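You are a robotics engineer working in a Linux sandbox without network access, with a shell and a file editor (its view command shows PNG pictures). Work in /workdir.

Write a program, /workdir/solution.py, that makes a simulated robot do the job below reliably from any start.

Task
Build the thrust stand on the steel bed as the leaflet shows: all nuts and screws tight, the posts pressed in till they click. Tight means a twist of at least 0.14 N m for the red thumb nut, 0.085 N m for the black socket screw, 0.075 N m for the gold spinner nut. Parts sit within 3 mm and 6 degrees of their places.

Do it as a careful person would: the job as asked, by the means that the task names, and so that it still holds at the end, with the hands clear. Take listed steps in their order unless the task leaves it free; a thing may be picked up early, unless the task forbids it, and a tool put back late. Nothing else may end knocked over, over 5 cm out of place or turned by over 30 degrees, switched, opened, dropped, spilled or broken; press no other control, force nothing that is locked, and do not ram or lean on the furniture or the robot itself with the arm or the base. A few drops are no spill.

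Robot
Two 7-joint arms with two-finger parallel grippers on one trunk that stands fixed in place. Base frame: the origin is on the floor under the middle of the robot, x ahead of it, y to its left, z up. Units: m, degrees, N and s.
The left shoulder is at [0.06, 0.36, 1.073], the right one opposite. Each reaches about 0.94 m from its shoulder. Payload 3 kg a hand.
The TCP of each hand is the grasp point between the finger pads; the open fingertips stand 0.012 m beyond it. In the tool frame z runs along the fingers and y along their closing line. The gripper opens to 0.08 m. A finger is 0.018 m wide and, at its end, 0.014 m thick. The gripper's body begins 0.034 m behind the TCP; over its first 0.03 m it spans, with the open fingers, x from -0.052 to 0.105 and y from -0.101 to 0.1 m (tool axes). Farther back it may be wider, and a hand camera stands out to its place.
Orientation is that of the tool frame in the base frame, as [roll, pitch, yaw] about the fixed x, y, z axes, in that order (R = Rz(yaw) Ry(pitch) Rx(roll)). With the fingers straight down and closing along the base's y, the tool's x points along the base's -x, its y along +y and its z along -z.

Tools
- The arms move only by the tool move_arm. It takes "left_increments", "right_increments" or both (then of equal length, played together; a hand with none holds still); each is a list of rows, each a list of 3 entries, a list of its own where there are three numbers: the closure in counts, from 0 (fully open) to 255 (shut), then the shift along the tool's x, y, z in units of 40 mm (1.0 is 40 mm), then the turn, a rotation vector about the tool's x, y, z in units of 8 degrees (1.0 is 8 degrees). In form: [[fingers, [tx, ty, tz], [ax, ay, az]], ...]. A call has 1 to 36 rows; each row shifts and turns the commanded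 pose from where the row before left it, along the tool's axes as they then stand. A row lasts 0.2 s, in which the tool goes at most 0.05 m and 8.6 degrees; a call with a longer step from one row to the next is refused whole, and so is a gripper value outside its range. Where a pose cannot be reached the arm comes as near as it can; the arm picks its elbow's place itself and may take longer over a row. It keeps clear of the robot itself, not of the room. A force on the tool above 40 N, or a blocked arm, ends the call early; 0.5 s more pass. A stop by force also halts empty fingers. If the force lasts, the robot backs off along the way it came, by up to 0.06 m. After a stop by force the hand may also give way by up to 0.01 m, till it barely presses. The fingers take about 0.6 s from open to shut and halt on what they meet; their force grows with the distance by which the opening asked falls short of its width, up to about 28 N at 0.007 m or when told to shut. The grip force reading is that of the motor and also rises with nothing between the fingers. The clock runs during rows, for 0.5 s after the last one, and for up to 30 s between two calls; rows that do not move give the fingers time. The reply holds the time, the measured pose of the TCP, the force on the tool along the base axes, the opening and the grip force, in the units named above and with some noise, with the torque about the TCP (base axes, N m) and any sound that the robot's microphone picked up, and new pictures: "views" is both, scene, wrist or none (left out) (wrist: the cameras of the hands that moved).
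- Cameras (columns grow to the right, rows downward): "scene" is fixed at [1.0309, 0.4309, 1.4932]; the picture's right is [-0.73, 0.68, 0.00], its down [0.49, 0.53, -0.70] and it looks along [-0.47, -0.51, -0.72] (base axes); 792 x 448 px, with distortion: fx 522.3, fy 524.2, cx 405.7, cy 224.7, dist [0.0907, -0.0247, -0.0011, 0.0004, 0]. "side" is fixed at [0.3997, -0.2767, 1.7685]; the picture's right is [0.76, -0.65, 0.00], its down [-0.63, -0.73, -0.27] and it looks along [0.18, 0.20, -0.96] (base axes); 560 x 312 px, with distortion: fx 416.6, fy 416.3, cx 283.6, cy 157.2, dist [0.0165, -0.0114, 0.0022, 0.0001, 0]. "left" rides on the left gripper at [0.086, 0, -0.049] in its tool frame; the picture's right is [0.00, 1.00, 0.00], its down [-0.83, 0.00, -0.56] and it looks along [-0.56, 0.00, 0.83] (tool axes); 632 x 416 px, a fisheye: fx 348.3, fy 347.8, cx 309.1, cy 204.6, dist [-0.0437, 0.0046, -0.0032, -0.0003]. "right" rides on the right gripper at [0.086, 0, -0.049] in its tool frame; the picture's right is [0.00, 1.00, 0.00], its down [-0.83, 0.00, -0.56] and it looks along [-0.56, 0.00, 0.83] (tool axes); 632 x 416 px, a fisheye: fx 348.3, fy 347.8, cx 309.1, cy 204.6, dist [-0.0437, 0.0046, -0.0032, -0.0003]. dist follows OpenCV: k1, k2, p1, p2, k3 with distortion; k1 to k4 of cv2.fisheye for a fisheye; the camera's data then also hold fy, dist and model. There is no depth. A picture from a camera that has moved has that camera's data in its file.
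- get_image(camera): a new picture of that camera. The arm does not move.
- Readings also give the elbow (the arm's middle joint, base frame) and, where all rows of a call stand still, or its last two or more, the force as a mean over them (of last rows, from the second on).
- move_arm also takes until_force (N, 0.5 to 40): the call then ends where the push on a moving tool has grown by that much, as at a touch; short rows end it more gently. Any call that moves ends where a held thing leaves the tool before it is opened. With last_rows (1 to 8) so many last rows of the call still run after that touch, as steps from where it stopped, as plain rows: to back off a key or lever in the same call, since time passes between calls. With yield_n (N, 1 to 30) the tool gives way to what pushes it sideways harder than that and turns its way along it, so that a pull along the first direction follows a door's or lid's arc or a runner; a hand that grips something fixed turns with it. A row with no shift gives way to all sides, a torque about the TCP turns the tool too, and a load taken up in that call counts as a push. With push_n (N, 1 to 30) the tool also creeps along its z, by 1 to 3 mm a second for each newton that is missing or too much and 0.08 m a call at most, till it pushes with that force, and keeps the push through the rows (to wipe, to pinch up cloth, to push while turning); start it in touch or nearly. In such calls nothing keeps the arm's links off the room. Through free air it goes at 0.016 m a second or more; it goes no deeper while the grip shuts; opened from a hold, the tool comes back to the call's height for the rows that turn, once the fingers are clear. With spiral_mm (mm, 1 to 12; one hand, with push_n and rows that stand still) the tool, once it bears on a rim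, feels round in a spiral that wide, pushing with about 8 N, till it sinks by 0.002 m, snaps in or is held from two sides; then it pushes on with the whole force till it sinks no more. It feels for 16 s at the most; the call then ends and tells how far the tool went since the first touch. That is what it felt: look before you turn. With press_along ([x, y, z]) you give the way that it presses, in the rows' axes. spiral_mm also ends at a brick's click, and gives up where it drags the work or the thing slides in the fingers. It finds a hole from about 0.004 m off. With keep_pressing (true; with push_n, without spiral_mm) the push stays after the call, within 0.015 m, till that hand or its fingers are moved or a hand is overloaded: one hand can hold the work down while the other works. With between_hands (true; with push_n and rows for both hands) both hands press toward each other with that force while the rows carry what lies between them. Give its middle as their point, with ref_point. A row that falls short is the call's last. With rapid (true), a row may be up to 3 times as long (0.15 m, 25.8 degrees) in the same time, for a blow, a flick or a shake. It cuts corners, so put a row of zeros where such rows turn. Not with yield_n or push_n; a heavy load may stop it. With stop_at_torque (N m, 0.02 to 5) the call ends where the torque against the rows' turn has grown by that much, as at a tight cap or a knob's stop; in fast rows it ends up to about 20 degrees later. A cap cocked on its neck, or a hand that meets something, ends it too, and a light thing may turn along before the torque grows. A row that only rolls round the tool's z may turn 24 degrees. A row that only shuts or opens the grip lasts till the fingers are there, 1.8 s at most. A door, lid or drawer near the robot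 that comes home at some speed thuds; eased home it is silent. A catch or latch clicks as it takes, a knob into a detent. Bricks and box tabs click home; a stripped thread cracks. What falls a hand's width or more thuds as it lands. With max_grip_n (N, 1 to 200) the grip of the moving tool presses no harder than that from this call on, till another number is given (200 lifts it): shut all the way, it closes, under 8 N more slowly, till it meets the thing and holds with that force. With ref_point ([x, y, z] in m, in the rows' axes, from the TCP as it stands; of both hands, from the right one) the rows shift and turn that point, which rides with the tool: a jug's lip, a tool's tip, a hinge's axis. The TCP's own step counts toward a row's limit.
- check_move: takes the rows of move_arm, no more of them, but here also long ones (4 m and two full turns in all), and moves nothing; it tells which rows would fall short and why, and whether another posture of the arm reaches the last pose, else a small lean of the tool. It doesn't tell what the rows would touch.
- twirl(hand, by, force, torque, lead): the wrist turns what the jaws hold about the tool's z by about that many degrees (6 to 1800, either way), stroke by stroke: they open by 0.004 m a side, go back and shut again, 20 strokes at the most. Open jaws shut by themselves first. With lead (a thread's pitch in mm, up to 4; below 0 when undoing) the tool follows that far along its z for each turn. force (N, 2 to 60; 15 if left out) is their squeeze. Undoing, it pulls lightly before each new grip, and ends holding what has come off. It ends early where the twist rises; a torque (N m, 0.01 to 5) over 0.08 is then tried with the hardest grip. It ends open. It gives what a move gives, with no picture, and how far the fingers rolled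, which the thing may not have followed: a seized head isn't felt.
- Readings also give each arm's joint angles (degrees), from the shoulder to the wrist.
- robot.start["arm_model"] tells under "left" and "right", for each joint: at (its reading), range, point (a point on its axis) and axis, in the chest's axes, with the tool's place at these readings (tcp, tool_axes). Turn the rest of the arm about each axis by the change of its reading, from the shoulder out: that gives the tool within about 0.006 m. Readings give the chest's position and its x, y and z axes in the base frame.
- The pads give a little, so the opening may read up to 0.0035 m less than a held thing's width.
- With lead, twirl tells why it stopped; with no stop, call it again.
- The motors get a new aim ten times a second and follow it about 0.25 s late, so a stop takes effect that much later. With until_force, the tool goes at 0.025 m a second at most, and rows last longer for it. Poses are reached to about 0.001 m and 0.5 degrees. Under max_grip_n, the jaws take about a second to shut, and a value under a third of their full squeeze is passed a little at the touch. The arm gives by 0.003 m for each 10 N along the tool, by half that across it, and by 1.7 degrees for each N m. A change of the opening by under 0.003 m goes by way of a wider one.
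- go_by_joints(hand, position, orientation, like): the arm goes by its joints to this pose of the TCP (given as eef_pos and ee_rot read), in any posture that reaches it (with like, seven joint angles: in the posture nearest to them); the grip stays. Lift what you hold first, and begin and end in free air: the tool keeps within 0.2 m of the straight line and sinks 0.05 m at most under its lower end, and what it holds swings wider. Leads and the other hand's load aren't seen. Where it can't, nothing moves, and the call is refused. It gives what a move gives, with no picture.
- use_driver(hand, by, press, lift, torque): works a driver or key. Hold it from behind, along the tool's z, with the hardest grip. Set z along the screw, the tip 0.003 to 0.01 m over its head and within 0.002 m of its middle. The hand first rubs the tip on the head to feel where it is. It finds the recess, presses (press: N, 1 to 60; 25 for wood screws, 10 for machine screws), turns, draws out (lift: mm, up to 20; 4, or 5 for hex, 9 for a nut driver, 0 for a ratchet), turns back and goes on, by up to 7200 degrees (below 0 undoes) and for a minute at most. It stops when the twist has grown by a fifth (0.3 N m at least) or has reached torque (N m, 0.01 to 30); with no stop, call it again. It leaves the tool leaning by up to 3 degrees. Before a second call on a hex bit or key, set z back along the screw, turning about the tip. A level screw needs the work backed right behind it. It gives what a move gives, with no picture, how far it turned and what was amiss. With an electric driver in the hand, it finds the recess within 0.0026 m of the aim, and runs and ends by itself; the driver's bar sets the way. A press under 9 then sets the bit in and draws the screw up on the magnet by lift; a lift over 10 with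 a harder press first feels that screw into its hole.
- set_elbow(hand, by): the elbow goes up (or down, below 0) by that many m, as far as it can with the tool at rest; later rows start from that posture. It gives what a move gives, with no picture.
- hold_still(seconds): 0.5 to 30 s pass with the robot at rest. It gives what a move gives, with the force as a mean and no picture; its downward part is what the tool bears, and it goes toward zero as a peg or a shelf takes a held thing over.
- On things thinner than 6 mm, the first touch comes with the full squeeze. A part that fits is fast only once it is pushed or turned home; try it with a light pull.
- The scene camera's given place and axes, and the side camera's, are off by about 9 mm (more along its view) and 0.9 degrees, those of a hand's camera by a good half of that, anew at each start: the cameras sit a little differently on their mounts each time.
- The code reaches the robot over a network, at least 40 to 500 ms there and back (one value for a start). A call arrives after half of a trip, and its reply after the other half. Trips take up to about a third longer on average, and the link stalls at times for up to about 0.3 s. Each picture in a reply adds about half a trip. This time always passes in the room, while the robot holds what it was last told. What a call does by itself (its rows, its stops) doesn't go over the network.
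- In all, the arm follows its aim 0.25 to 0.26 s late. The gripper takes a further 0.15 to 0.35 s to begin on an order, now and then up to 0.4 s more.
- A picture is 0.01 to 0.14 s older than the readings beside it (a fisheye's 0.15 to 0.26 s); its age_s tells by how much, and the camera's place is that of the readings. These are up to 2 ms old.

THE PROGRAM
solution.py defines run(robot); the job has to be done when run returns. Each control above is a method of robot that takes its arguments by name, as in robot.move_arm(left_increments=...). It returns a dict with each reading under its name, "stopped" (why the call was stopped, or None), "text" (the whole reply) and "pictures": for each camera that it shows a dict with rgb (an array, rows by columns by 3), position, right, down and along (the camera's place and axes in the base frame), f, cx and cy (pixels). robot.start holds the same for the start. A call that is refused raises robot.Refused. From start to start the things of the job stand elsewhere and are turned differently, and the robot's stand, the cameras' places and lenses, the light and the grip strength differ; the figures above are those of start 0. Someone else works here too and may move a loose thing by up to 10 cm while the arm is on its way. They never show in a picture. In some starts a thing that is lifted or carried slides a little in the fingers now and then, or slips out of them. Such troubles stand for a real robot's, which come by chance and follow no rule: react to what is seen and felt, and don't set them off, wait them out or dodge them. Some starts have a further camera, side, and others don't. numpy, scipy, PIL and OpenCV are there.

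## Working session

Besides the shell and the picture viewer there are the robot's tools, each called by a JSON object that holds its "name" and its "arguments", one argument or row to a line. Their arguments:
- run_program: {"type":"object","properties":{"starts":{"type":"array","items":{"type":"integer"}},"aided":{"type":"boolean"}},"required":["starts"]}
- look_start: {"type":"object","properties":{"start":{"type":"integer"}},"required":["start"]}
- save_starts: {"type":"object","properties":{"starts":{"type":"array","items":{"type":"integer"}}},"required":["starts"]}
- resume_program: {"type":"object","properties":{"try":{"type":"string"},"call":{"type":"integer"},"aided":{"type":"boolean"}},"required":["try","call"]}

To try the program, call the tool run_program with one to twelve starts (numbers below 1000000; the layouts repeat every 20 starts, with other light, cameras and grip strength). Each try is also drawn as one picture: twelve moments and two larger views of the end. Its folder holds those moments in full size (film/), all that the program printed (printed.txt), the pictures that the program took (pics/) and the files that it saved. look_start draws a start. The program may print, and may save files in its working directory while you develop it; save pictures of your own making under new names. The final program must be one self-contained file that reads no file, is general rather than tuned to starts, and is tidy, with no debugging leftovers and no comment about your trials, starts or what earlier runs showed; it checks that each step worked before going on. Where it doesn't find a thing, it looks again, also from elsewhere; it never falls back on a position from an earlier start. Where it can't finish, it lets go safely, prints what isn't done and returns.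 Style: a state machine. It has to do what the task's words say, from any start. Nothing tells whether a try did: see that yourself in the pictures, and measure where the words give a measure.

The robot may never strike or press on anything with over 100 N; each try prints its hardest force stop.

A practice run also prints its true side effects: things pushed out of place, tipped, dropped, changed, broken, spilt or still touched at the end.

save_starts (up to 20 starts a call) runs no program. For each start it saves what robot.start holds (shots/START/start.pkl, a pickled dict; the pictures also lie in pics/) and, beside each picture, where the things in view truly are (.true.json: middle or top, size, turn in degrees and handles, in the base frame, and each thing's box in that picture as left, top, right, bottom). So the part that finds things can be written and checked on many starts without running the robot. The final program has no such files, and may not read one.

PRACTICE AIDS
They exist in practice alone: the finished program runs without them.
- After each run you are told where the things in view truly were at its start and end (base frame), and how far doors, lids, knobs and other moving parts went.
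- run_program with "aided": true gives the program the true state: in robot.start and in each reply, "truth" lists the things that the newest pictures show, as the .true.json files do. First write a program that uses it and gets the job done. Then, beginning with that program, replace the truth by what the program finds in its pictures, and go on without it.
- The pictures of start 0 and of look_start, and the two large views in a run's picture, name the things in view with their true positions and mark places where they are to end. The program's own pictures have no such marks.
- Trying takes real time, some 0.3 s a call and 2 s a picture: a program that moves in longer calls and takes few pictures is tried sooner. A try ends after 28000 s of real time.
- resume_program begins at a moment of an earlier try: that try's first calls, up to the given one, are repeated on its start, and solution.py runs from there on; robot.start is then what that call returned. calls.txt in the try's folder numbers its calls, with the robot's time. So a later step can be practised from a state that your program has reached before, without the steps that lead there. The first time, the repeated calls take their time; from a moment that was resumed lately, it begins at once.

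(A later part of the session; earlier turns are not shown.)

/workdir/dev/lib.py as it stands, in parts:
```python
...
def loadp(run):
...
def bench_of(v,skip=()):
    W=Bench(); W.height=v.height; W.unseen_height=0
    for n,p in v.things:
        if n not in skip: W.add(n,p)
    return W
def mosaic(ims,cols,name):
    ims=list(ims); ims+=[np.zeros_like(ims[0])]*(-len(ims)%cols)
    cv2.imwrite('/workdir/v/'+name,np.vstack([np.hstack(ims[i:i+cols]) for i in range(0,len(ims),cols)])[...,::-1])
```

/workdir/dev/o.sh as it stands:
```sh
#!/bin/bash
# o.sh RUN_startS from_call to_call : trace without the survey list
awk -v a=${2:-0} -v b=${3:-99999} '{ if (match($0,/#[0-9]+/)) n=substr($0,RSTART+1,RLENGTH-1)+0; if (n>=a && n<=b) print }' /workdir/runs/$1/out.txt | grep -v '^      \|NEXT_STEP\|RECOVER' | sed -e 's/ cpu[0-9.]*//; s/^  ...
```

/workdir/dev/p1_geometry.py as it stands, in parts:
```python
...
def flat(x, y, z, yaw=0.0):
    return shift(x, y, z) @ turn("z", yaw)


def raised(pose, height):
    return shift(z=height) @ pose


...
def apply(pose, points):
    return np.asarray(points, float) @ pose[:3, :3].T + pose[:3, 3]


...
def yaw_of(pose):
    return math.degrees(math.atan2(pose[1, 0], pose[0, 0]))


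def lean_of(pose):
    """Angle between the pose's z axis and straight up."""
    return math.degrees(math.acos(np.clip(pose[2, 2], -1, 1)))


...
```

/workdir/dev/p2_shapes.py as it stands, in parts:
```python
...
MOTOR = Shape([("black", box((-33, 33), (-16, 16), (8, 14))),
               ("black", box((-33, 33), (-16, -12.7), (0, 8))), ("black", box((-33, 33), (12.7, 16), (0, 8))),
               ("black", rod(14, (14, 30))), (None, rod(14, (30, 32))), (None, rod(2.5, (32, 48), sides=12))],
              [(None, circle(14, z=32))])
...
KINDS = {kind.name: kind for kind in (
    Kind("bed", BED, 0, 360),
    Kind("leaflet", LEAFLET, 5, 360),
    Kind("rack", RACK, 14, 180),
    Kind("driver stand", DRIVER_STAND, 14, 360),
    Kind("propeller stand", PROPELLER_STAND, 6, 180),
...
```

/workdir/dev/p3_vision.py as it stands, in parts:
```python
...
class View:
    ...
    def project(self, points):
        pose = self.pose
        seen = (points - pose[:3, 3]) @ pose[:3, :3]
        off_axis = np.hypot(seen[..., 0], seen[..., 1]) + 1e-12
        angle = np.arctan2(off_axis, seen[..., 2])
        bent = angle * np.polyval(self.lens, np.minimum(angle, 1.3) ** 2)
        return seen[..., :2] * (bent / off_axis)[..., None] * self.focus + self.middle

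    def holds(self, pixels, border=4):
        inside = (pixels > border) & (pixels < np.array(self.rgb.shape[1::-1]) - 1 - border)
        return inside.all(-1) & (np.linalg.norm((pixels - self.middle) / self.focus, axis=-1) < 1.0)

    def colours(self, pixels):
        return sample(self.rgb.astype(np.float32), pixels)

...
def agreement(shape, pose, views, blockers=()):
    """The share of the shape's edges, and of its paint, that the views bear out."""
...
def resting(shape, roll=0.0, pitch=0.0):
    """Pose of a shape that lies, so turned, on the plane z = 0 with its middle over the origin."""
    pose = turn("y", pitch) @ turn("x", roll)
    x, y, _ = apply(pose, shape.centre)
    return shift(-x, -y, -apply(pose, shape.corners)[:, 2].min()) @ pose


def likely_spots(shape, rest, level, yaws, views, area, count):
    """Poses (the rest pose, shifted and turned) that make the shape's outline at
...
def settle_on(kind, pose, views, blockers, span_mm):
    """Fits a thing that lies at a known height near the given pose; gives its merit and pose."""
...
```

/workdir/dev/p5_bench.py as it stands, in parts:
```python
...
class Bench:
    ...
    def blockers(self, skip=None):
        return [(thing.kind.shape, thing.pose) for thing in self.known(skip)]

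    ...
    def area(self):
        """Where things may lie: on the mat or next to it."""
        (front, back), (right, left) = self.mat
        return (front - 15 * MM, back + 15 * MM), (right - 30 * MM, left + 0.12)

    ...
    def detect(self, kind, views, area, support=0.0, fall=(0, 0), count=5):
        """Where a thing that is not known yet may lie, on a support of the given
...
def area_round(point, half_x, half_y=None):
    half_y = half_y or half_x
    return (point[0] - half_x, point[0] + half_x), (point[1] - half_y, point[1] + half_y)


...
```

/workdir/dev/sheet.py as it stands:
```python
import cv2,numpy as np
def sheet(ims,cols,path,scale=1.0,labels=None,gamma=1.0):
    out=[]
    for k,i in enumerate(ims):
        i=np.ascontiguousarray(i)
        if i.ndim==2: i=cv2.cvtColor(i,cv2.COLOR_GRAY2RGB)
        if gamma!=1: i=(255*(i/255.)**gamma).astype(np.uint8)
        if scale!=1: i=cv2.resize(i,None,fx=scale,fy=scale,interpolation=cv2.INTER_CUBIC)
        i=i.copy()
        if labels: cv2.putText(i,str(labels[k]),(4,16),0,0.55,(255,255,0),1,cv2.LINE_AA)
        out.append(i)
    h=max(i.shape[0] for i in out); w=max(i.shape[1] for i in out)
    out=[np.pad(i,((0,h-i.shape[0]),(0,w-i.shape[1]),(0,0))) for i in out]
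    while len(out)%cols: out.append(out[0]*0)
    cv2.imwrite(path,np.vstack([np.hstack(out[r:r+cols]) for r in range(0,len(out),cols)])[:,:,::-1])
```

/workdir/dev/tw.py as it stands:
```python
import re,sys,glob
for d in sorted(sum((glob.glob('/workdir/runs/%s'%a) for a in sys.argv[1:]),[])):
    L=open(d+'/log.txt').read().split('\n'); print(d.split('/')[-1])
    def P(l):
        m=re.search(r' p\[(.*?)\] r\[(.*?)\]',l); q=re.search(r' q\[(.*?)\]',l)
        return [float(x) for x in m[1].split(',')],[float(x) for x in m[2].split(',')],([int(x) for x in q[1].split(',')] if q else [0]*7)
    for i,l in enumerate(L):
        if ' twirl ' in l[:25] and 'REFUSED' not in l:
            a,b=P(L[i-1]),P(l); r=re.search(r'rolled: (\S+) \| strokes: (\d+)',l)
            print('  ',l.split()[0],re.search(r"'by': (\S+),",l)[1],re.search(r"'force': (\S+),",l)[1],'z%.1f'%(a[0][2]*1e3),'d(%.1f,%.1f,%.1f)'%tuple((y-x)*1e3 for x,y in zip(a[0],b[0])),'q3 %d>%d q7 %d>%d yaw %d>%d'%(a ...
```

```bash
cd /workdir/dev; sed -i "s/re.search(r\"'force': (\\\\S+),\",l)\[1\]/(re.search(r\"'force': ([0-9.]+)\",l) or '--')[1]/" tw.py; python3 tw.py '013*' '011_start31' '011_start51'
```

```text
011_start31
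   #69 1800 60 z805.5 d(0.0,0.2,-3.0) q3 0>0 q7 0>0 yaw -179>69 ('1010.0', '7') 
   #72 1800 60 z802.6 d(-0.3,0.4,-1.6) q3 0>0 q7 0>0 yaw 69>69 ('900.0', '6') 
   #75 1800 60 z801.1 d(-1.3,0.1,-0.8) q3 0>0 q7 0>0 yaw 69>-132 ('234.0', '4') the twist at the wrist ro
   #115 1800 60 z803.8 d(-1.1,-0.3,-2.6) q3 0>0 q7 0>0 yaw -179>79 ('1000.0', '7') 
   #118 1800 60 z801.2 d(-1.7,0.4,-2.8) q3 0>0 q7 0>0 yaw 79>79 ('900.0', '6') 
   #121 1800 60 z798.5 d(-2.0,0.3,0.2) q3 0>0 q7 0>0 yaw 79>-167 ('654.0', '7') 
   #124 1800 60 z798.7 d(0.2,1.0,-0.2) q3 0>0 q7 0>0 yaw -167>-169 ('2.0', '2') the twist at the wrist ro
   #296 1800 60 z836.3 d(0.0,-0.1,0.1) q3 0>0 q7 0>0 yaw -90>-90 ('0.0', '0') the jaws are shut, and ho
011_start51
   #65 1800 40 z810.0 d(0.3,0.2,-1.1) q3 0>0 q7 0>0 yaw -180>69 ('1010.0', '7') 
   #68 1800 40 z808.7 d(-0.2,0.5,-2.3) q3 0>0 q7 0>0 yaw 69>69 ('900.0', '6') 
   #71 1800 40 z806.6 d(-0.6,-0.3,-0.4) q3 0>0 q7 0>0 yaw 69>-128 ('364.0', '5') the twist at the wrist ro
   #108 1800 40 z802.8 d(-0.9,0.2,-2.9) q3 0>0 q7 0>0 yaw -179>79 ('1000.0', '7') 
   #111 1800 40 z799.9 d(-1.9,0.7,-3.1) q3 0>0 q7 0>0 yaw 79>79 ('900.0', '6') 
   #114 1800 40 z798.9 d(-1.6,-0.3,-0.6) q3 0>0 q7 0>0 yaw 79>-128 ('261.0', '4') the twist at the wrist ro
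   #305 1800 40 z841.5 d(-0.5,0.7,-2.9) q3 0>0 q7 0>0 yaw -90>-119 ('210.0', '2') the grip shut on nothing 
013_start0
   #119 1800 30 z804.3 d(0.3,-1.1,-2.9) q3 -1>-16 q7 36>109 yaw 165>84 ('980.0', '6') 
   #130 1800 30 z801.3 d(-0.3,-0.2,-1.9) q3 -12>-16 q7 90>109 yaw 105>84 ('920.0', '6') 
   #139 1800 30 z799.0 d(-0.7,-0.2,-0.6) q3 -12>12 q7 89>-33 yaw 105>-118 ('255.0', '4') the twist at the wrist ro
   #150 1800 30 z799.0 d(-0.9,-0.2,-0.4) q3 12>17 q7 -32>-58 yaw -120>-91 ('274.0', '10') the twist at the wrist ro
   #186 1800 30 z805.1 d(-0.9,0.5,-3.3) q3 2>-18 q7 -79>111 yaw -75>84 ('1100.0', '7') 
   #198 1800 30 z802.6 d(-1.1,-0.2,-2.2) q3 -1>-12 q7 99>105 yaw 105>94 ('910.0', '6') 
   #207 1800 30 z800.5 d(-1.7,-0.2,-0.9) q3 -10>-1 q7 95>46 yaw 105>158 ('142.0', '3') the twist at the wrist ro
   #217 1800 30 z799.6 d(0.0,-0.4,-0.2) q3 0>-2 q7 40>48 yaw 165>155 ('2.0', '2') the twist at the wrist ro
013_start10
   #119 1800 30 z805.8 d(0.5,-0.2,-4.1) q3 3>-29 q7 -59>119 yaw -89>69 ('1100.0', '7') 
   #127 1800 30 z801.5 d(-0.5,1.0,-2.3) q3 -1>9 q7 -182>-46 yaw 30>-98 ('1059.0', '8') the twist at the wrist ro
   #138 1800 30 z799.7 d(-0.8,-1.1,0.3) q3 8>12 q7 -39>-37 yaw -105>-105 ('360.0', '5') the twist at the wrist ro
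   #166 1800 30 z804.4 d(-0.9,0.2,-2.7) q3 8>-20 q7 8>119 yaw -150>79 ('1030.0', '7') 
   #174 1800 30 z802.0 d(-1.5,-0.2,-2.4) q3 0>-20 q7 93>118 yaw 119>79 ('940.0', '6') 
   #186 1800 30 z799.3 d(-2.0,0.5,-0.6) q3 0>-5 q7 93>62 yaw 119>147 ('173.0', '3') the twist at the wrist ro
   #194 1800 30 z799.3 d(-0.7,0.1,-0.1) q3 -5>-6 q7 60>65 yaw 150>143 ('2.0', '2') the twist at the wrist ro
013_start13
   #134 1800 30 z805.3 d(-1.0,-0.2,-2.3) q3 6>-28 q7 -59>119 yaw -90>69 ('1100.0', '7') 
013_start17
013_start18
   #110 1800 30 z804.8 d(0.4,0.9,-3.8) q3 11>-35 q7 -89>119 yaw -75>44 ('1140.0', '7') 
   #122 1800 30 z802.3 d(-1.5,1.8,-2.1) q3 2>-20 q7 -186>50 yaw 14>124 ('982.0', '7') the twist at the wrist ro
   #134 1800 30 z800.4 d(-0.1,-0.3,0.2) q3 -1>-6 q7 68>93 yaw 119>90 ('21.0', '2') the twist at the wrist ro
   #165 1800 30 z807.1 d(-1.1,0.5,-3.4) q3 -2>-38 q7 -168>119 yaw 0>49 ('1210.0', '7') 
   #178 1800 30 z803.3 d(5.9,3.7,-3.2) q3 -79>-44 q7 118>116 yaw 24>44 ('880.0', '6') 
   #188 1800 30 z800.1 d(0.1,-0.1,0.1) q3 1>1 q7 -181>-181 yaw 15>15 ('0.0', '0') the jaws are shut, and ho
013_start5
   #155 1800 30 z801.8 d(-1.6,0.1,-3.5) q3 7>-26 q7 31>119 yaw -179>69 ('1010.0', '7') 
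   #167 1800 30 z803.2 d(-2.0,4.7,-3.3) q3 3>-1 q7 -182>4 yaw 30>-158 ('1111.0', '8') the twist at the wrist ro
013_start6
   #160 1800 30 z805.8 d(-0.4,-0.5,-2.6) q3 5>-20 q7 -62>112 yaw -90>79 ('1090.0', '7') 
   #168 1800 30 z800.8 d(-0.4,-1.0,-2.5) q3 0>-17 q7 100>118 yaw 104>74 ('930.0', '6') 
   #180 1800 30 z799.7 d(-0.4,-0.7,-0.3) q3 -1>6 q7 100>19 yaw 105>-169 ('137.0', '3') the twist at the wrist ro
   #189 1800 30 z799.5 d(0.0,-0.3,-0.1) q3 7>6 q7 15>21 yaw -164>-172 ('2.0', '2') the twist at the wrist ro
   #222 1800 30 z805.0 d(-1.7,0.9,-2.2) q3 10>-16 q7 4>118 yaw -150>79 ('1030.0', '7') 
   #234 1800 30 z801.7 d(-1.3,0.8,-1.7) q3 -1>-16 q7 88>118 yaw 120>79 ('940.0', '6') 
   #242 1800 30 z798.9 d(-2.2,1.0,-2.2) q3 -1>-2 q7 88>66 yaw 120>140 ('172.0', '3') the twist at the wrist ro
   #251 1800 30 z800.1 d(-1.3,-1.2,0.3) q3 -4>-10 q7 71>98 yaw 134>104 ('26.0', '2') the twist at the wrist ro
013_start9
   #139 1800 30 z804.7 d(-0.5,0.8,-1.4) q3 -1>-19 q7 71>119 yaw 135>74 ('960.0', '6') 
   #148 1800 30 z802.7 d(-1.0,-1.2,-4.0) q3 2>-22 q7 -182>111 yaw 30>79 ('1210.0', '7') 
   #156 1800 30 z798.9 d(-0.3,0.1,-0.2) q3 0>-4 q7 87>102 yaw 120>102 ('12.0', '2') the twist at the wrist ro
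   #167 1800 30 z800.2 d(-0.1,0.5,0.2) q3 -1>-4 q7 86>-16 yaw 120>-139 ('124.0', '4') the twist at the wrist ro
   #203 1800 30 z804.0 d(-1.9,1.1,-2.4) q3 -3>-20 q7 -2>119 yaw -150>78 ('1030.0', '7') 
   #215 1800 30 z802.9 d(-1.7,-0.4,-2.7) q3 -1>-20 q7 91>119 yaw 119>78 ('940.0', '6') 
   #227 1800 30 z798.5 d(-1.7,0.3,-1.1) q3 0>15 q7 90>-21 yaw 120>-117 ('224.0', '4') the twist at the wrist ro
   #238 1800 30 z799.0 d(-1.8,-0.1,-0.7) q3 15>29 q7 -19>-128 yaw -119>-1 ('468.0', '7') the twist at the wrist ro
```

```bash
cd /workdir/dev; grep WALL ../runs/013_start6/out.txt; ./o.sh 013_start0 217 330 150; echo; ./o.sh 013_start17 30 60 150; grep -A22 mount ../runs/013_start6/out.txt | grep -i 'motor\|None'; ./o.sh 013_start6 250 275
```

```text
WALL -90 0 stopped in row 15 (right hand): the force on the tool change model gap hand -2.5 fingers 39.9 links 23.8 (457.7,-498.1,930.6 y90.1 l179.8) [-17.  -8.  -2. 152.  -1.  36.  71.]
WALL -90 30 stopped in row 18 (right hand): the force on the tool change model gap hand -5.5 fingers 6.9 links 36.1 (459.1,-527.8,929.0 y89.7 l149.9) [-26.  -6.   9. 152. -52.  36. 116.]
WALL 0 0 stopped in row 15 (right hand): the force on the tool change model gap hand -5.2 fingers 71.9 links 59.9 (457.5,-449.7,930.7 y-179.7 l179.7) [ -6. -10.  -7. 154.  -3.  36. -11.]
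#219 t725 CHECK thumb nut sb2.0
#220 holder 0.74 (737.7,-46.5,782.4 y0.1 l3.9) rel (0.2,-0.1,-1.1 y90.1 l3.9) thumb err(1.2,-0.6,-1.6) yaw0.0 tl0
#220 holder 0.18 (737.7,-46.4,788.6 y0.1 l1.0) rel (0.1,-0.1,5.1 y90.1 l1.0) thumb err(1.6,-0.5,4.6) yaw0.0 tl0
#220 holder 0.19 (737.8,-46.4,793.1 y0.1 l5.2) rel (0.1,0.0,9.6 y90.1 l5.2) thumb err(1.8,-1.0,9.1) yaw0.0 tl0
#224 settle 0.69 (737.3,-175.4,761.5 y-89.4 l0.0) cell err(-0.2,0.1,-0.2) yaw-0.4 tl0
#224 t734 GRIP motor sb0.0
grasp right tool(581.7,-287.1,755.5 y136.0 l0.0) [0. 0. 4.] open48
#227 settle 0.55 (581.4,-286.2,739.5 y135.7 l0.0) motor err(0.4,-0.2,-0.5) yaw-0.3 tl0
grasp right tool(581.4,-286.2,755.5 y135.7 l0.0) [0. 0. 4.] open48
#233 in hand 0.50 moved(-0.1,0.0,0.2) turned 0.1 motor err(0.0,-0.2,-0.5) yaw-0.5 tl0
#233 t750 CARRY motor sb0.0
#235 in hand 0.52 moved(-0.1,-0.1,-0.2) turned 0.2 motor err(-0.3,-0.3,0.2) yaw-0.2 tl0
#235 t754 SET_IN motor sb0.0
#244 t765 CHECK motor sb0.0
#245 holder 0.61 (737.4,-175.1,775.6 y91.2 l0.1) rel (-0.3,0.1,0.1 y-179.4 l0.1) motor err(-0.6,-0.1,-0.4) yaw0.2 tl0
#245 t766 GRIP screw sb0.0
grasp right tool(578.6,-375.8,760.5 y112.5 l0.0) [0. 0. 4.] open26
#248 settle 0.62 (578.2,-375.1,739.5 y0.0 l0.0) screw err(-0.8,-0.1,-0.5) yaw0.0 tl0
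grasp right tool(578.2,-375.1,760.5 y112.5 l0.0) [0. 0. 4.] open26
#256 in hand 0.81 moved(-0.0,0.1,0.2) turned 0.0 screw err(-0.0,0.3,-0.2) yaw0.0 tl0
#256 t782 CARRY screw sb0.0
#259 in hand 0.75 moved(-0.0,-0.0,0.0) turned 0.0 screw err(-0.2,0.0,-0.5) yaw0.0 tl0
#259 t787 SET_IN screw sb0.0
#268 t798 CHECK screw sb0.0
#269 holder 0.59 (737.1,-151.4,782.9 y-21.9 l0.4) rel (0.0,0.0,5.4 y67.5 l0.4) screw err(0.1,-0.5,-0.1) yaw0.0 tl0
#269 t799 GRIP screw sb0.0
grasp right tool(609.6,-386.4,760.5 y165.0 l0.0) [0. 0. 4.] open26
#272 settle 0.48 (609.7,-385.8,739.5 y0.0 l0.0) screw err(-0.3,-0.8,-0.5) yaw0.0 tl0
grasp right tool(609.7,-385.8,760.5 y165.0 l0.0) [0. 0. 4.] open26
#282 in hand 0.58 moved(-0.1,0.1,0.5) turned 0.0 screw err(0.2,-0.9,-0.6) yaw0.0 tl3
#282 t817 CARRY screw sb0.0
#285 in hand 0.47 moved(0.1,-0.1,-0.1) turned 0.0 screw err(0.2,0.3,-0.4) yaw0.0 tl3
#285 t823 SET_IN screw sb0.0
#290 t831 CHECK screw sb0.0
#291 holder 0.08 (737.6,-199.4,782.2 y-74.4 l0.4) rel (-0.0,0.0,4.7 y15.0 l0.4) screw err(-0.4,-0.3,-0.8) yaw0.0 tl0
!! #291 Trouble the screw is not seen at its place
#292 t833 LOCATE screw sb1.0
#297 candidates 0.53(740.5,-156.8,801.5 y180.0 l180.0) 0.32(737.3,-150.3,783.5 y0.0 l0.0) 0.28(726.5,-158.4,783.5 y-0.0 l0.0)
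#302 candidates 0.24(735.2,-145.8,801.5 y180.0 l180.0) 0.22(744.9,-146.6,801.5 y-180.0 l180.0) 0.21(727.1,-155.7,783.5 y0.0 l0.0)
#302 examine 0.38 (735.9,-145.7,797.5 y-180.0 l177.7) screw err(-1.3,5.6,-3.5) yaw0.0 tl0
#307 candidates 0.14(721.1,-122.7,767.5 y180.0 l180.0) 0.14(742.7,-105.5,786.6 y-174.9 l81.0) 0.14(720.8,-107.5,767.5 y180.0 l180.0)
#307 examine 0.14 (721.1,-122.7,767.5 y180.0 l180.0) screw err(-15.9,28.3,-33.5) yaw0.0 tl0
#313 candidates 0.15(669.7,-138.0,752.6 y179.6 l81.0) 0.13(656.2,-116.8,742.6 y-100.9 l81.0) 0.12(652.2,-124.6,757.5 y-180.0 l180.0)
#313 examine 0.15 (669.7,-138.0,752.6 y179.6 l81.0) screw err(-76.2,13.0,-38.0) yaw0.0 tl0
#326 candidates 0.33(740.9,-155.2,783.5 y-0.0 l0.0) 0.32(740.7,-146.7,801.5 y180.0 l180.0) 0.18(737.7,-255.8,749.5 y-0.0 l0.0)

#59 t146 GRIP driver sb0.0
grasp right tool(508.5,-477.0,860.8 y142.7 l0.0) [0. 0. 4.] open41
      motor None
#253 t757 CHECK thumb nut sb2.0
#254 holder 0.25 (638.0,-45.8,782.8 y15.0 l1.0) rel (0.0,-0.1,-0.7 y105.0 l1.0) thumb err(-0.1,0.2,-1.2) yaw0.0 tl0
#254 holder 0.23 (638.2,-45.7,784.4 y15.1 l5.3) rel (-0.1,-0.0,0.9 y105.1 l5.3) thumb err(-0.2,0.8,0.4) yaw0.0 tl0
#254 holder 0.12 (638.2,-45.8,793.0 y15.1 l3.8) rel (-0.0,-0.0,9.5 y105.1 l3.8) thumb err(-0.3,0.3,9.0) yaw0.0 tl0
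!! #254 Trouble the thumb nut is not seen at its place
#255 t759 LOCATE thumb nut sb3.0
#259 candidates 0.76(638.0,-45.6,783.6 y-90.0 l2.9) 0.74(637.9,-45.6,783.0 y-90.0 l0.6) 0.40(638.0,-45.9,792.7 y-90.0 l1.7)
#264 candidates 0.80(637.9,-45.6,783.6 y-90.0 l2.3) 0.80(637.9,-45.7,783.7 y-90.0 l2.3) 0.22(637.9,-45.7,796.0 y-90.0 l3.8)
#264 examine 0.80 (637.9,-45.6,783.6 y-90.0 l2.3) thumb err(-0.4,0.5,-0.4) yaw0.0 tl0
#269 settle 0.74 (639.0,-174.9,761.5 y-89.4 l0.0) cell err(0.4,0.6,-0.2) yaw-0.4 tl0
#269 t790 LOCATE motor sb0.0
```

```bash
cd /workdir/dev; ./o.sh 013_start17 59 75 150 | head -12; cat > t14.py <<'E'
from lib import *
def crop(v,pt,half,size=400,gamma=.6):
    c=v.project(np.array(pt)); k=size/2/half; A=np.array([[k,0,size/2-k*c[0]],[0,k,size/2-k*c[1]]])
    return (255*(cv2.warpAffine(v.rgb,A,(size,size),flags=cv2.INTER_CUBIC)/255.)**gamma).astype(np.uint8)
def byn(V,n): return [v for v in V if v.n==n][0]
if __name__=='__main__':
    V=loadp('013_start0'); ims=[crop(byn(V,n),p,h) for n,p,h in ((269,(.737,-.151,.795),70),(291,(.7376,-.199,.795),70),(285,(.7376,-.199,.82),90),(297,(.7376,-.199,.795),45))]
    V=loadp('013_start6'); ims+=[crop(byn(V,254),(.638,-.046,.79),70)]+[crop(v,(.481,-.285,.76),60) for v in V[1:3]]
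    V=loadp('013_start17'); v=[v for v in V if v.tag.startswith('grip')][0]; ims.append(crop(v,(.508,-.477,.84),200))
    mosaic(ims,4,'a.png')
E
python3 t14.py
```

```text
#59 t146 GRIP driver sb0.0
grasp right tool(508.5,-477.0,860.8 y142.7 l0.0) [0. 0. 4.] open41
#61 holder 0.25 (508.4,-476.9,740.6 y-89.8 l1.5) rel  driver err(-0.9,1.3,-2.9) yaw0.0 tl0
!! #61 Trouble the driver is no longer where it was
#62 t152 LOCATE driver sb1.0
#66 candidates 0.10(489.8,-458.3,739.8 y-0.0 l0.0) 0.07(655.3,-569.9,752.5 y41.3 l90.0) 0.07(353.5,-569.3,752.5 y178.8 l90.0)
```

View /workdir/v/a.png

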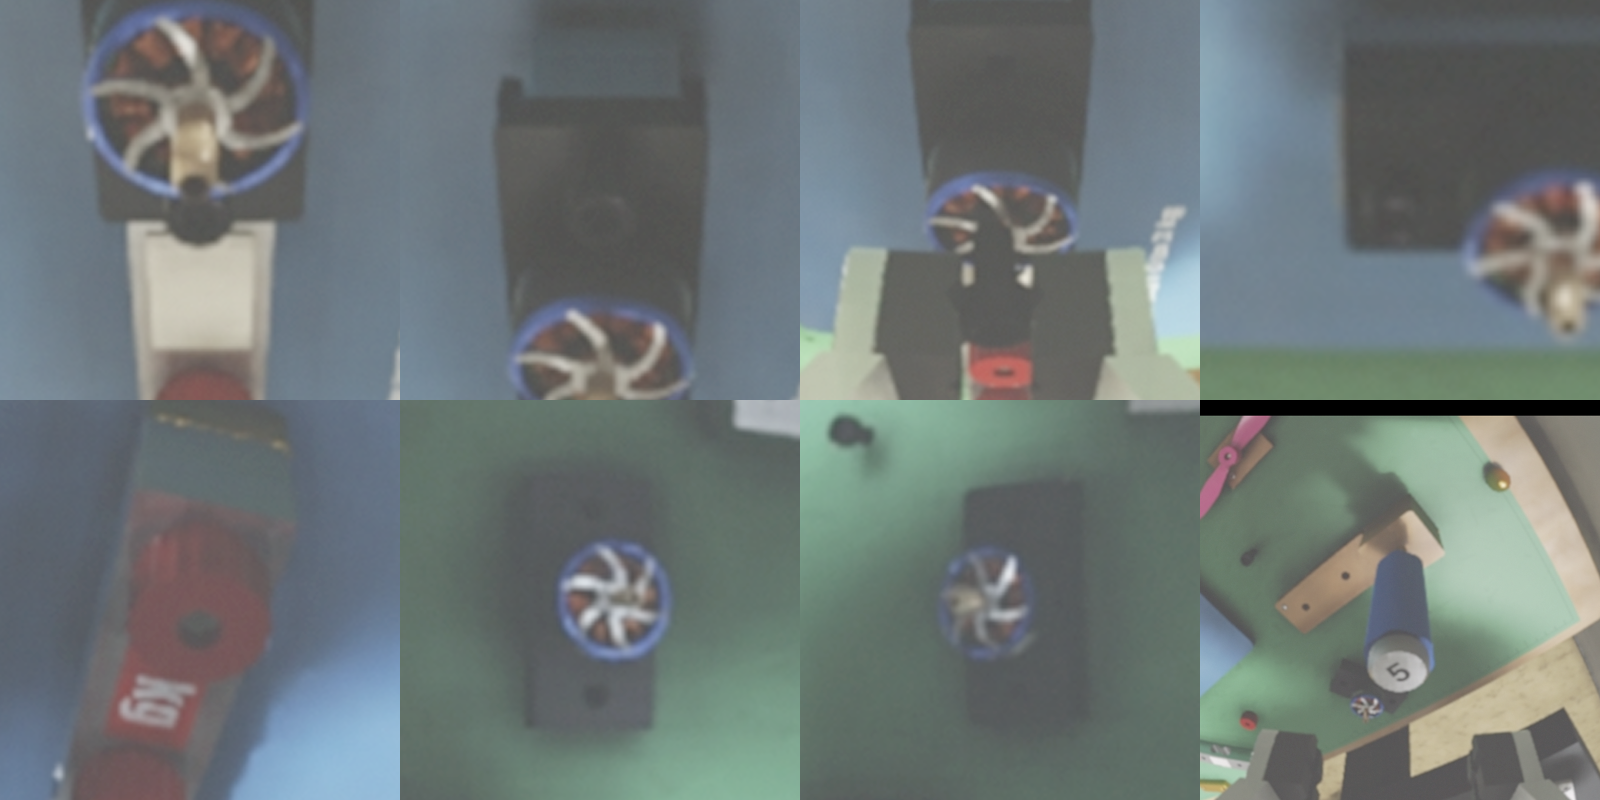

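```bash
cd /workdir/dev; cat >> lib.py <<'E'
def crop(v,pt,half,size=400,gamma=.6):
    c=v.project(np.array(pt)); k=size/2/half; A=np.array([[k,0,size/2-k*c[0]],[0,k,size/2-k*c[1]]])
    return (255*(cv2.warpAffine(v.rgb,A,(size,size),flags=cv2.INTER_CUBIC)/255.)**gamma).astype(np.uint8)
def byn(V,n): return [v for v in V if v.n==n][0]
def ps(P): return 'None' if P is None else '(%.1f,%.1f,%.1f y%.1f l%.1f)'%(*(P[:3,3]*1e3),yaw_of(P),lean_of(P))
E
cat > t15.py <<'E'
from lib import *
V=loadp('013_start6'); W=bench_of([v for v in V if v.tag.startswith('grip')][0]); W.mat=((.402,.956),(-.505,.211))
P=flat(.481,-.285,W.height,-179); K=KINDS['motor']
for v in V[:4]+[v for v in V if v.tag.startswith('locate motor')][:3]:
    px=v.project(apply(P,(.024,.008,.014)))
    if v.holds(px):
        sc,Q=settle_on(K,P,[v],W.blockers(),3); print(v.n,round(sc,2),ps(Q),np.round(agreement(MOTOR,Q,[v],W.blockers()),2),v.colours(v.project(apply(P,[[.024,.008,.014],[-.024,-.008,.014],[0,.03,0],[0,-.03,0]]))[None]).round().tolist(),np.percentile(v.rgb.max(2),[.1,1,5,50,95]))
for sc,p in W.detect(K,V[:7],W.area(),count=20)[:5]: print(round(sc,2),ps(p))
print([ps(p) for p in likely_spots(MOTOR,raised(resting(MOTOR),W.height),W.height+.014,np.arange(0,180,7),V[:7],area_round(P[:3,3],.04),3)])
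E
python3 t15.py; ./o.sh 013_start6 269 300 | head; grep -h "use_driver" ../runs/011_start51/log.txt | sed -e "s/{.*}//; s/ M\[[^]]*\]//" | cut -c1-330; grep -B2 -m1 "use_driver" ../runs/011_start51/log.txt | cut -c1-200
```

```text
4 0.42 (480.9,-284.7,739.5 y-178.3 l0.0) [0.42 0.7 ] [[[47.0, 50.0, 52.0], [46.0, 49.0, 51.0], [48.0, 59.0, 55.0], [52.0, 62.0, 58.0]]] [  0.91  49.    60.   114.   204.  ]
6 0.5 (481.3,-284.0,739.5 y-179.8 l0.0) [0.5  0.68] [[[44.0, 47.0, 49.0], [51.0, 54.0, 59.0], [48.0, 58.0, 53.0], [51.0, 64.0, 58.0]]] [  1.  47.  54.  89. 194.]
8 0.44 (481.7,-284.7,739.5 y-179.0 l0.0) [0.44 0.86] [[[44.0, 48.0, 48.0], [45.0, 47.0, 49.0], [49.0, 55.0, 70.0], [50.0, 61.0, 55.0]]] [  0.  48.  56. 114. 203.]
271 0.52 (481.4,-283.7,739.5 y-179.7 l0.0) [0.52 0.7 ] [[[46.0, 49.0, 50.0], [49.0, 54.0, 57.0], [48.0, 58.0, 53.0], [51.0, 68.0, 60.0]]] [  1.  46.  54.  90. 191.]
273 0.48 (481.3,-284.5,739.5 y-178.7 l0.0) [0.48 0.67] [[[49.0, 51.0, 53.0], [47.0, 50.0, 52.0], [60.0, 68.0, 92.0], [54.0, 67.0, 61.0]]] [  1.  52.  61. 123. 217.]
0.08 (426.3,-512.4,739.5 y-0.2 l0.0)
0.08 (532.6,-512.6,739.5 y0.1 l0.0)
0.07 (434.1,-512.5,739.5 y0.1 l0.0)
0.07 (643.0,-511.9,739.5 y-0.1 l0.0)
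0.07 (631.3,-511.9,739.5 y-0.1 l0.0)
['(480.8,-285.2,739.5 y0.0 l0.0)', '(463.6,-286.8,739.5 y84.0 l0.0)', '(449.5,-268.0,739.5 y91.0 l0.0)']
#269 settle 0.74 (639.0,-174.9,761.5 y-89.4 l0.0) cell err(0.4,0.6,-0.2) yaw-0.4 tl0
#269 t790 LOCATE motor sb0.0
#281 candidates 0.10(574.0,-61.4,749.5 y89.1 l0.0) 0.09(672.4,-388.5,752.5 y91.1 l0.0) 0.09(608.0,-61.7,749.5 y89.9 l0.0)
!! #281 Trouble the motor can't be found
#281 t813 LOCATE motor sb3.0
#293 candidates 0.09(632.9,-172.3,783.5 y90.9 l0.0) 0.09(573.6,-61.3,749.5 y90.2 l0.0) 0.09(608.1,-61.7,749.5 y90.2 l0.0)
!! #293 Trouble the motor can't be found
#293 t844 LOCATE motor sb6.0
#230 [1306] use_driver  t674.2 p[0.537, -0.1496, 0.9318] r[-179.6, -0.8, 115.0] F[0.2, 0.1, -0.8] w0.0259 gf25.2  stops so far: 5, the hardest at 45 N | turned: 171.0
#233 [1417] use_driver  t730.7 p[0.5359, -0.1506, 0.9304] r[180.0, -0.8, 122.5] F[-0.3, -0.2, 0.6] w0.0259 gf24.8  stops so far: 5, the hardest at 45 N | turned: 542.0
#236 [1532] use_driver  t780.8 p[0.5361, -0.1506, 0.9282] r[-179.9, -0.5, 116.9] F[-0.2, -0.6, -1.1] w0.0259 gf25.2  stops so far: 5, the hardest at 45 N | turned: 542.0
#239 [1630] use_driver  t824.9 p[0.5386, -0.1503, 0.9206] r[-179.9, -0.8, 170.9] F[-0.3, -0.1, 0.9] w0.0259 gf24.8 STOP the twist has grown stops so far: 5, the hardest at 45 N | turned: 417.0 | stopped: the twist has grown
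#248 [1817] use_driver  t901.0 p[0.5308, -0.2047, 0.8857] r[177.5, 9.4, 121.0] F[-1.1, -0.4, -2.4] w0.0261 gf24.8  stops so far: 5, the hardest at 45 N | turned: 796.0
#251 [1882] use_driver  t924.8 p[0.5377, -0.2042, 0.8928] r[178.2, 10.0, -31.8] F[-0.2, 0.1, -0.7] w0.0258 gf25.5 STOP the bit has slid off the head stops so far: 5, the hardest at 45 N | turned: 37.0 | stopped: the bit has slid off the head
#228 [1178] move_arm {'right_increments': '1 rows g255'} t609.0 p[0.5389, -0.1507, 0.9355] r[-179.9, -0.1, -180.0] F[0.9, 0.0, -0.5] M[0.04, 0.0, -0.03] w0.0259 gf24.5  stops so far: 5, the hardest at
#229 [1180] move_arm {'right_increments': '1 rows g255', 'views': 'wrist'} t609.8 p[0.5388, -0.1507, 0.9356] r[-179.9, -0.1, -180.0] F[0.5, 1.4, -0.3] M[0.0, 0.0, -0.05] w0.0259 gf25.1  stops so far: 
#230 [1306] use_driver {'hand': 'right', 'by': 3600, 'press': 10, 'lift': 5, 'torque': 0.15} t674.2 p[0.537, -0.1496, 0.9318] r[-179.6, -0.8, 115.0] F[0.2, 0.1, -0.8] M[0.02, -0.03, 0.0] w0.0259 gf25.
```

```bash
cd /workdir/dev; cat > t16.py <<'E'
from lib import *
yy,xx=np.mgrid[:416,:632]; inside=np.hypot(xx-312,yy-206)<320
for r in ('013_start6','013_start0','013_start5','013_start9','013_start10','013_start13','013_start17','013_start18','012_start1','012_start2','012_start3','012_start11'):
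    V=loadp(r); o=[]; R=[]
    for v in V[:40]:
        b=cv2.GaussianBlur(v.rgb.astype(np.float32),(0,0),1.5); p=b[inside]; val=p.max(1); d=p[val<np.percentile(val,0.3)].mean(0)
        n=(v.rgb-b)[inside][val<np.percentile(val,3)]
        R.append([*d,p.mean(),1.48*np.median(np.abs(n))])
    R=np.array(R); print(r,'dark',R[:,:3].mean(0).round(1),'range',R[:,1].min().round(),R[:,1].max().round(),'mean',R[:,3].min().round(),R[:,3].max().round(),'corr %.2f'%np.corrcoef(R[:,1],R[:,3])[0,1],'noise %.1f'%R[:,4].mean())
E
python3 t16.py
```

```text
013_start6 dark [42.9 45.4 46.2] range 41.0 51.0 mean 74.0 140.0 corr 0.55 noise 0.9
013_start0 dark [40.  40.7 38.4] range 32.0 53.0 mean 87.0 134.0 corr 0.54 noise 0.9
013_start5 dark [43.3 44.8 44.7] range 36.0 53.0 mean 69.0 119.0 corr 0.56 noise 0.9
013_start9 dark [40.9 41.1 41.3] range 37.0 45.0 mean 75.0 127.0 corr 0.23 noise 0.8
013_start10 dark [42.  42.6 43.5] range 37.0 48.0 mean 76.0 131.0 corr 0.60 noise 0.8
013_start13 dark [36.6 37.5 37.7] range 30.0 45.0 mean 66.0 117.0 corr 0.66 noise 0.9
013_start17 dark [41.8 41.4 41.5] range 36.0 46.0 mean 74.0 113.0 corr 0.60 noise 0.8
013_start18 dark [35.7 36.  36.2] range 32.0 40.0 mean 64.0 126.0 corr 0.54 noise 0.8
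012_start1 dark [47.4 46.8 45.1] range 43.0 53.0 mean 93.0 141.0 corr 0.60 noise 1.0
012_start2 dark [43.4 45.1 45.5] range 41.0 50.0 mean 82.0 125.0 corr 0.54 noise 1.0
012_start3 dark [48.2 47.9 46.4] range 43.0 55.0 mean 91.0 140.0 corr 0.62 noise 1.0
012_start11 dark [46.4 45.7 44.5] range 39.0 52.0 mean 71.0 128.0 corr 0.47 noise 0.9
```

```bash
cd /workdir; ls dev; wc -l dev/p*.py
```

```text
a.py
ba0.py
ba1.py
base.py
build.sh
cal1.pk
cal11.pk
cal111.pk
cal2.pk
cal31.pk
cal5.pk
cal51.pk
cal71.pk
cal91.pk
cam.py
e1.py
e2.py
e3.py
e4.py
e5.py
e6.py
ed.py
fix11.npy
hook_a.py
hook_early.py
lg.sh
lib.py
m1.py
m1a.py
m1b.py
m1c.py
m1d.py
m2.py
m3.py
m4.py
meas.py
o.sh
old
p1_geometry.py
p2_shapes.py
p3_vision.py
p4_arm.py
p5_bench.py
p6_plan.py
p7_job.py
sheet.py
t1.py
t10.py
t11.py
t12.py
t13.py
t14.py
t15.py
t16.py
t2.py
t3.py
t4.py
t5.py
t6.py
t7.py
t8.py
t9.py
t_arm.py
tail.py
tap.py
tw.py
wall.py
world.py
   88 dev/p1_geometry.py
  245 dev/p2_shapes.py
  390 dev/p3_vision.py
  204 dev/p4_arm.py
  143 dev/p5_bench.py
  150 dev/p6_plan.py
  668 dev/p7_job.py
 1888 total
```

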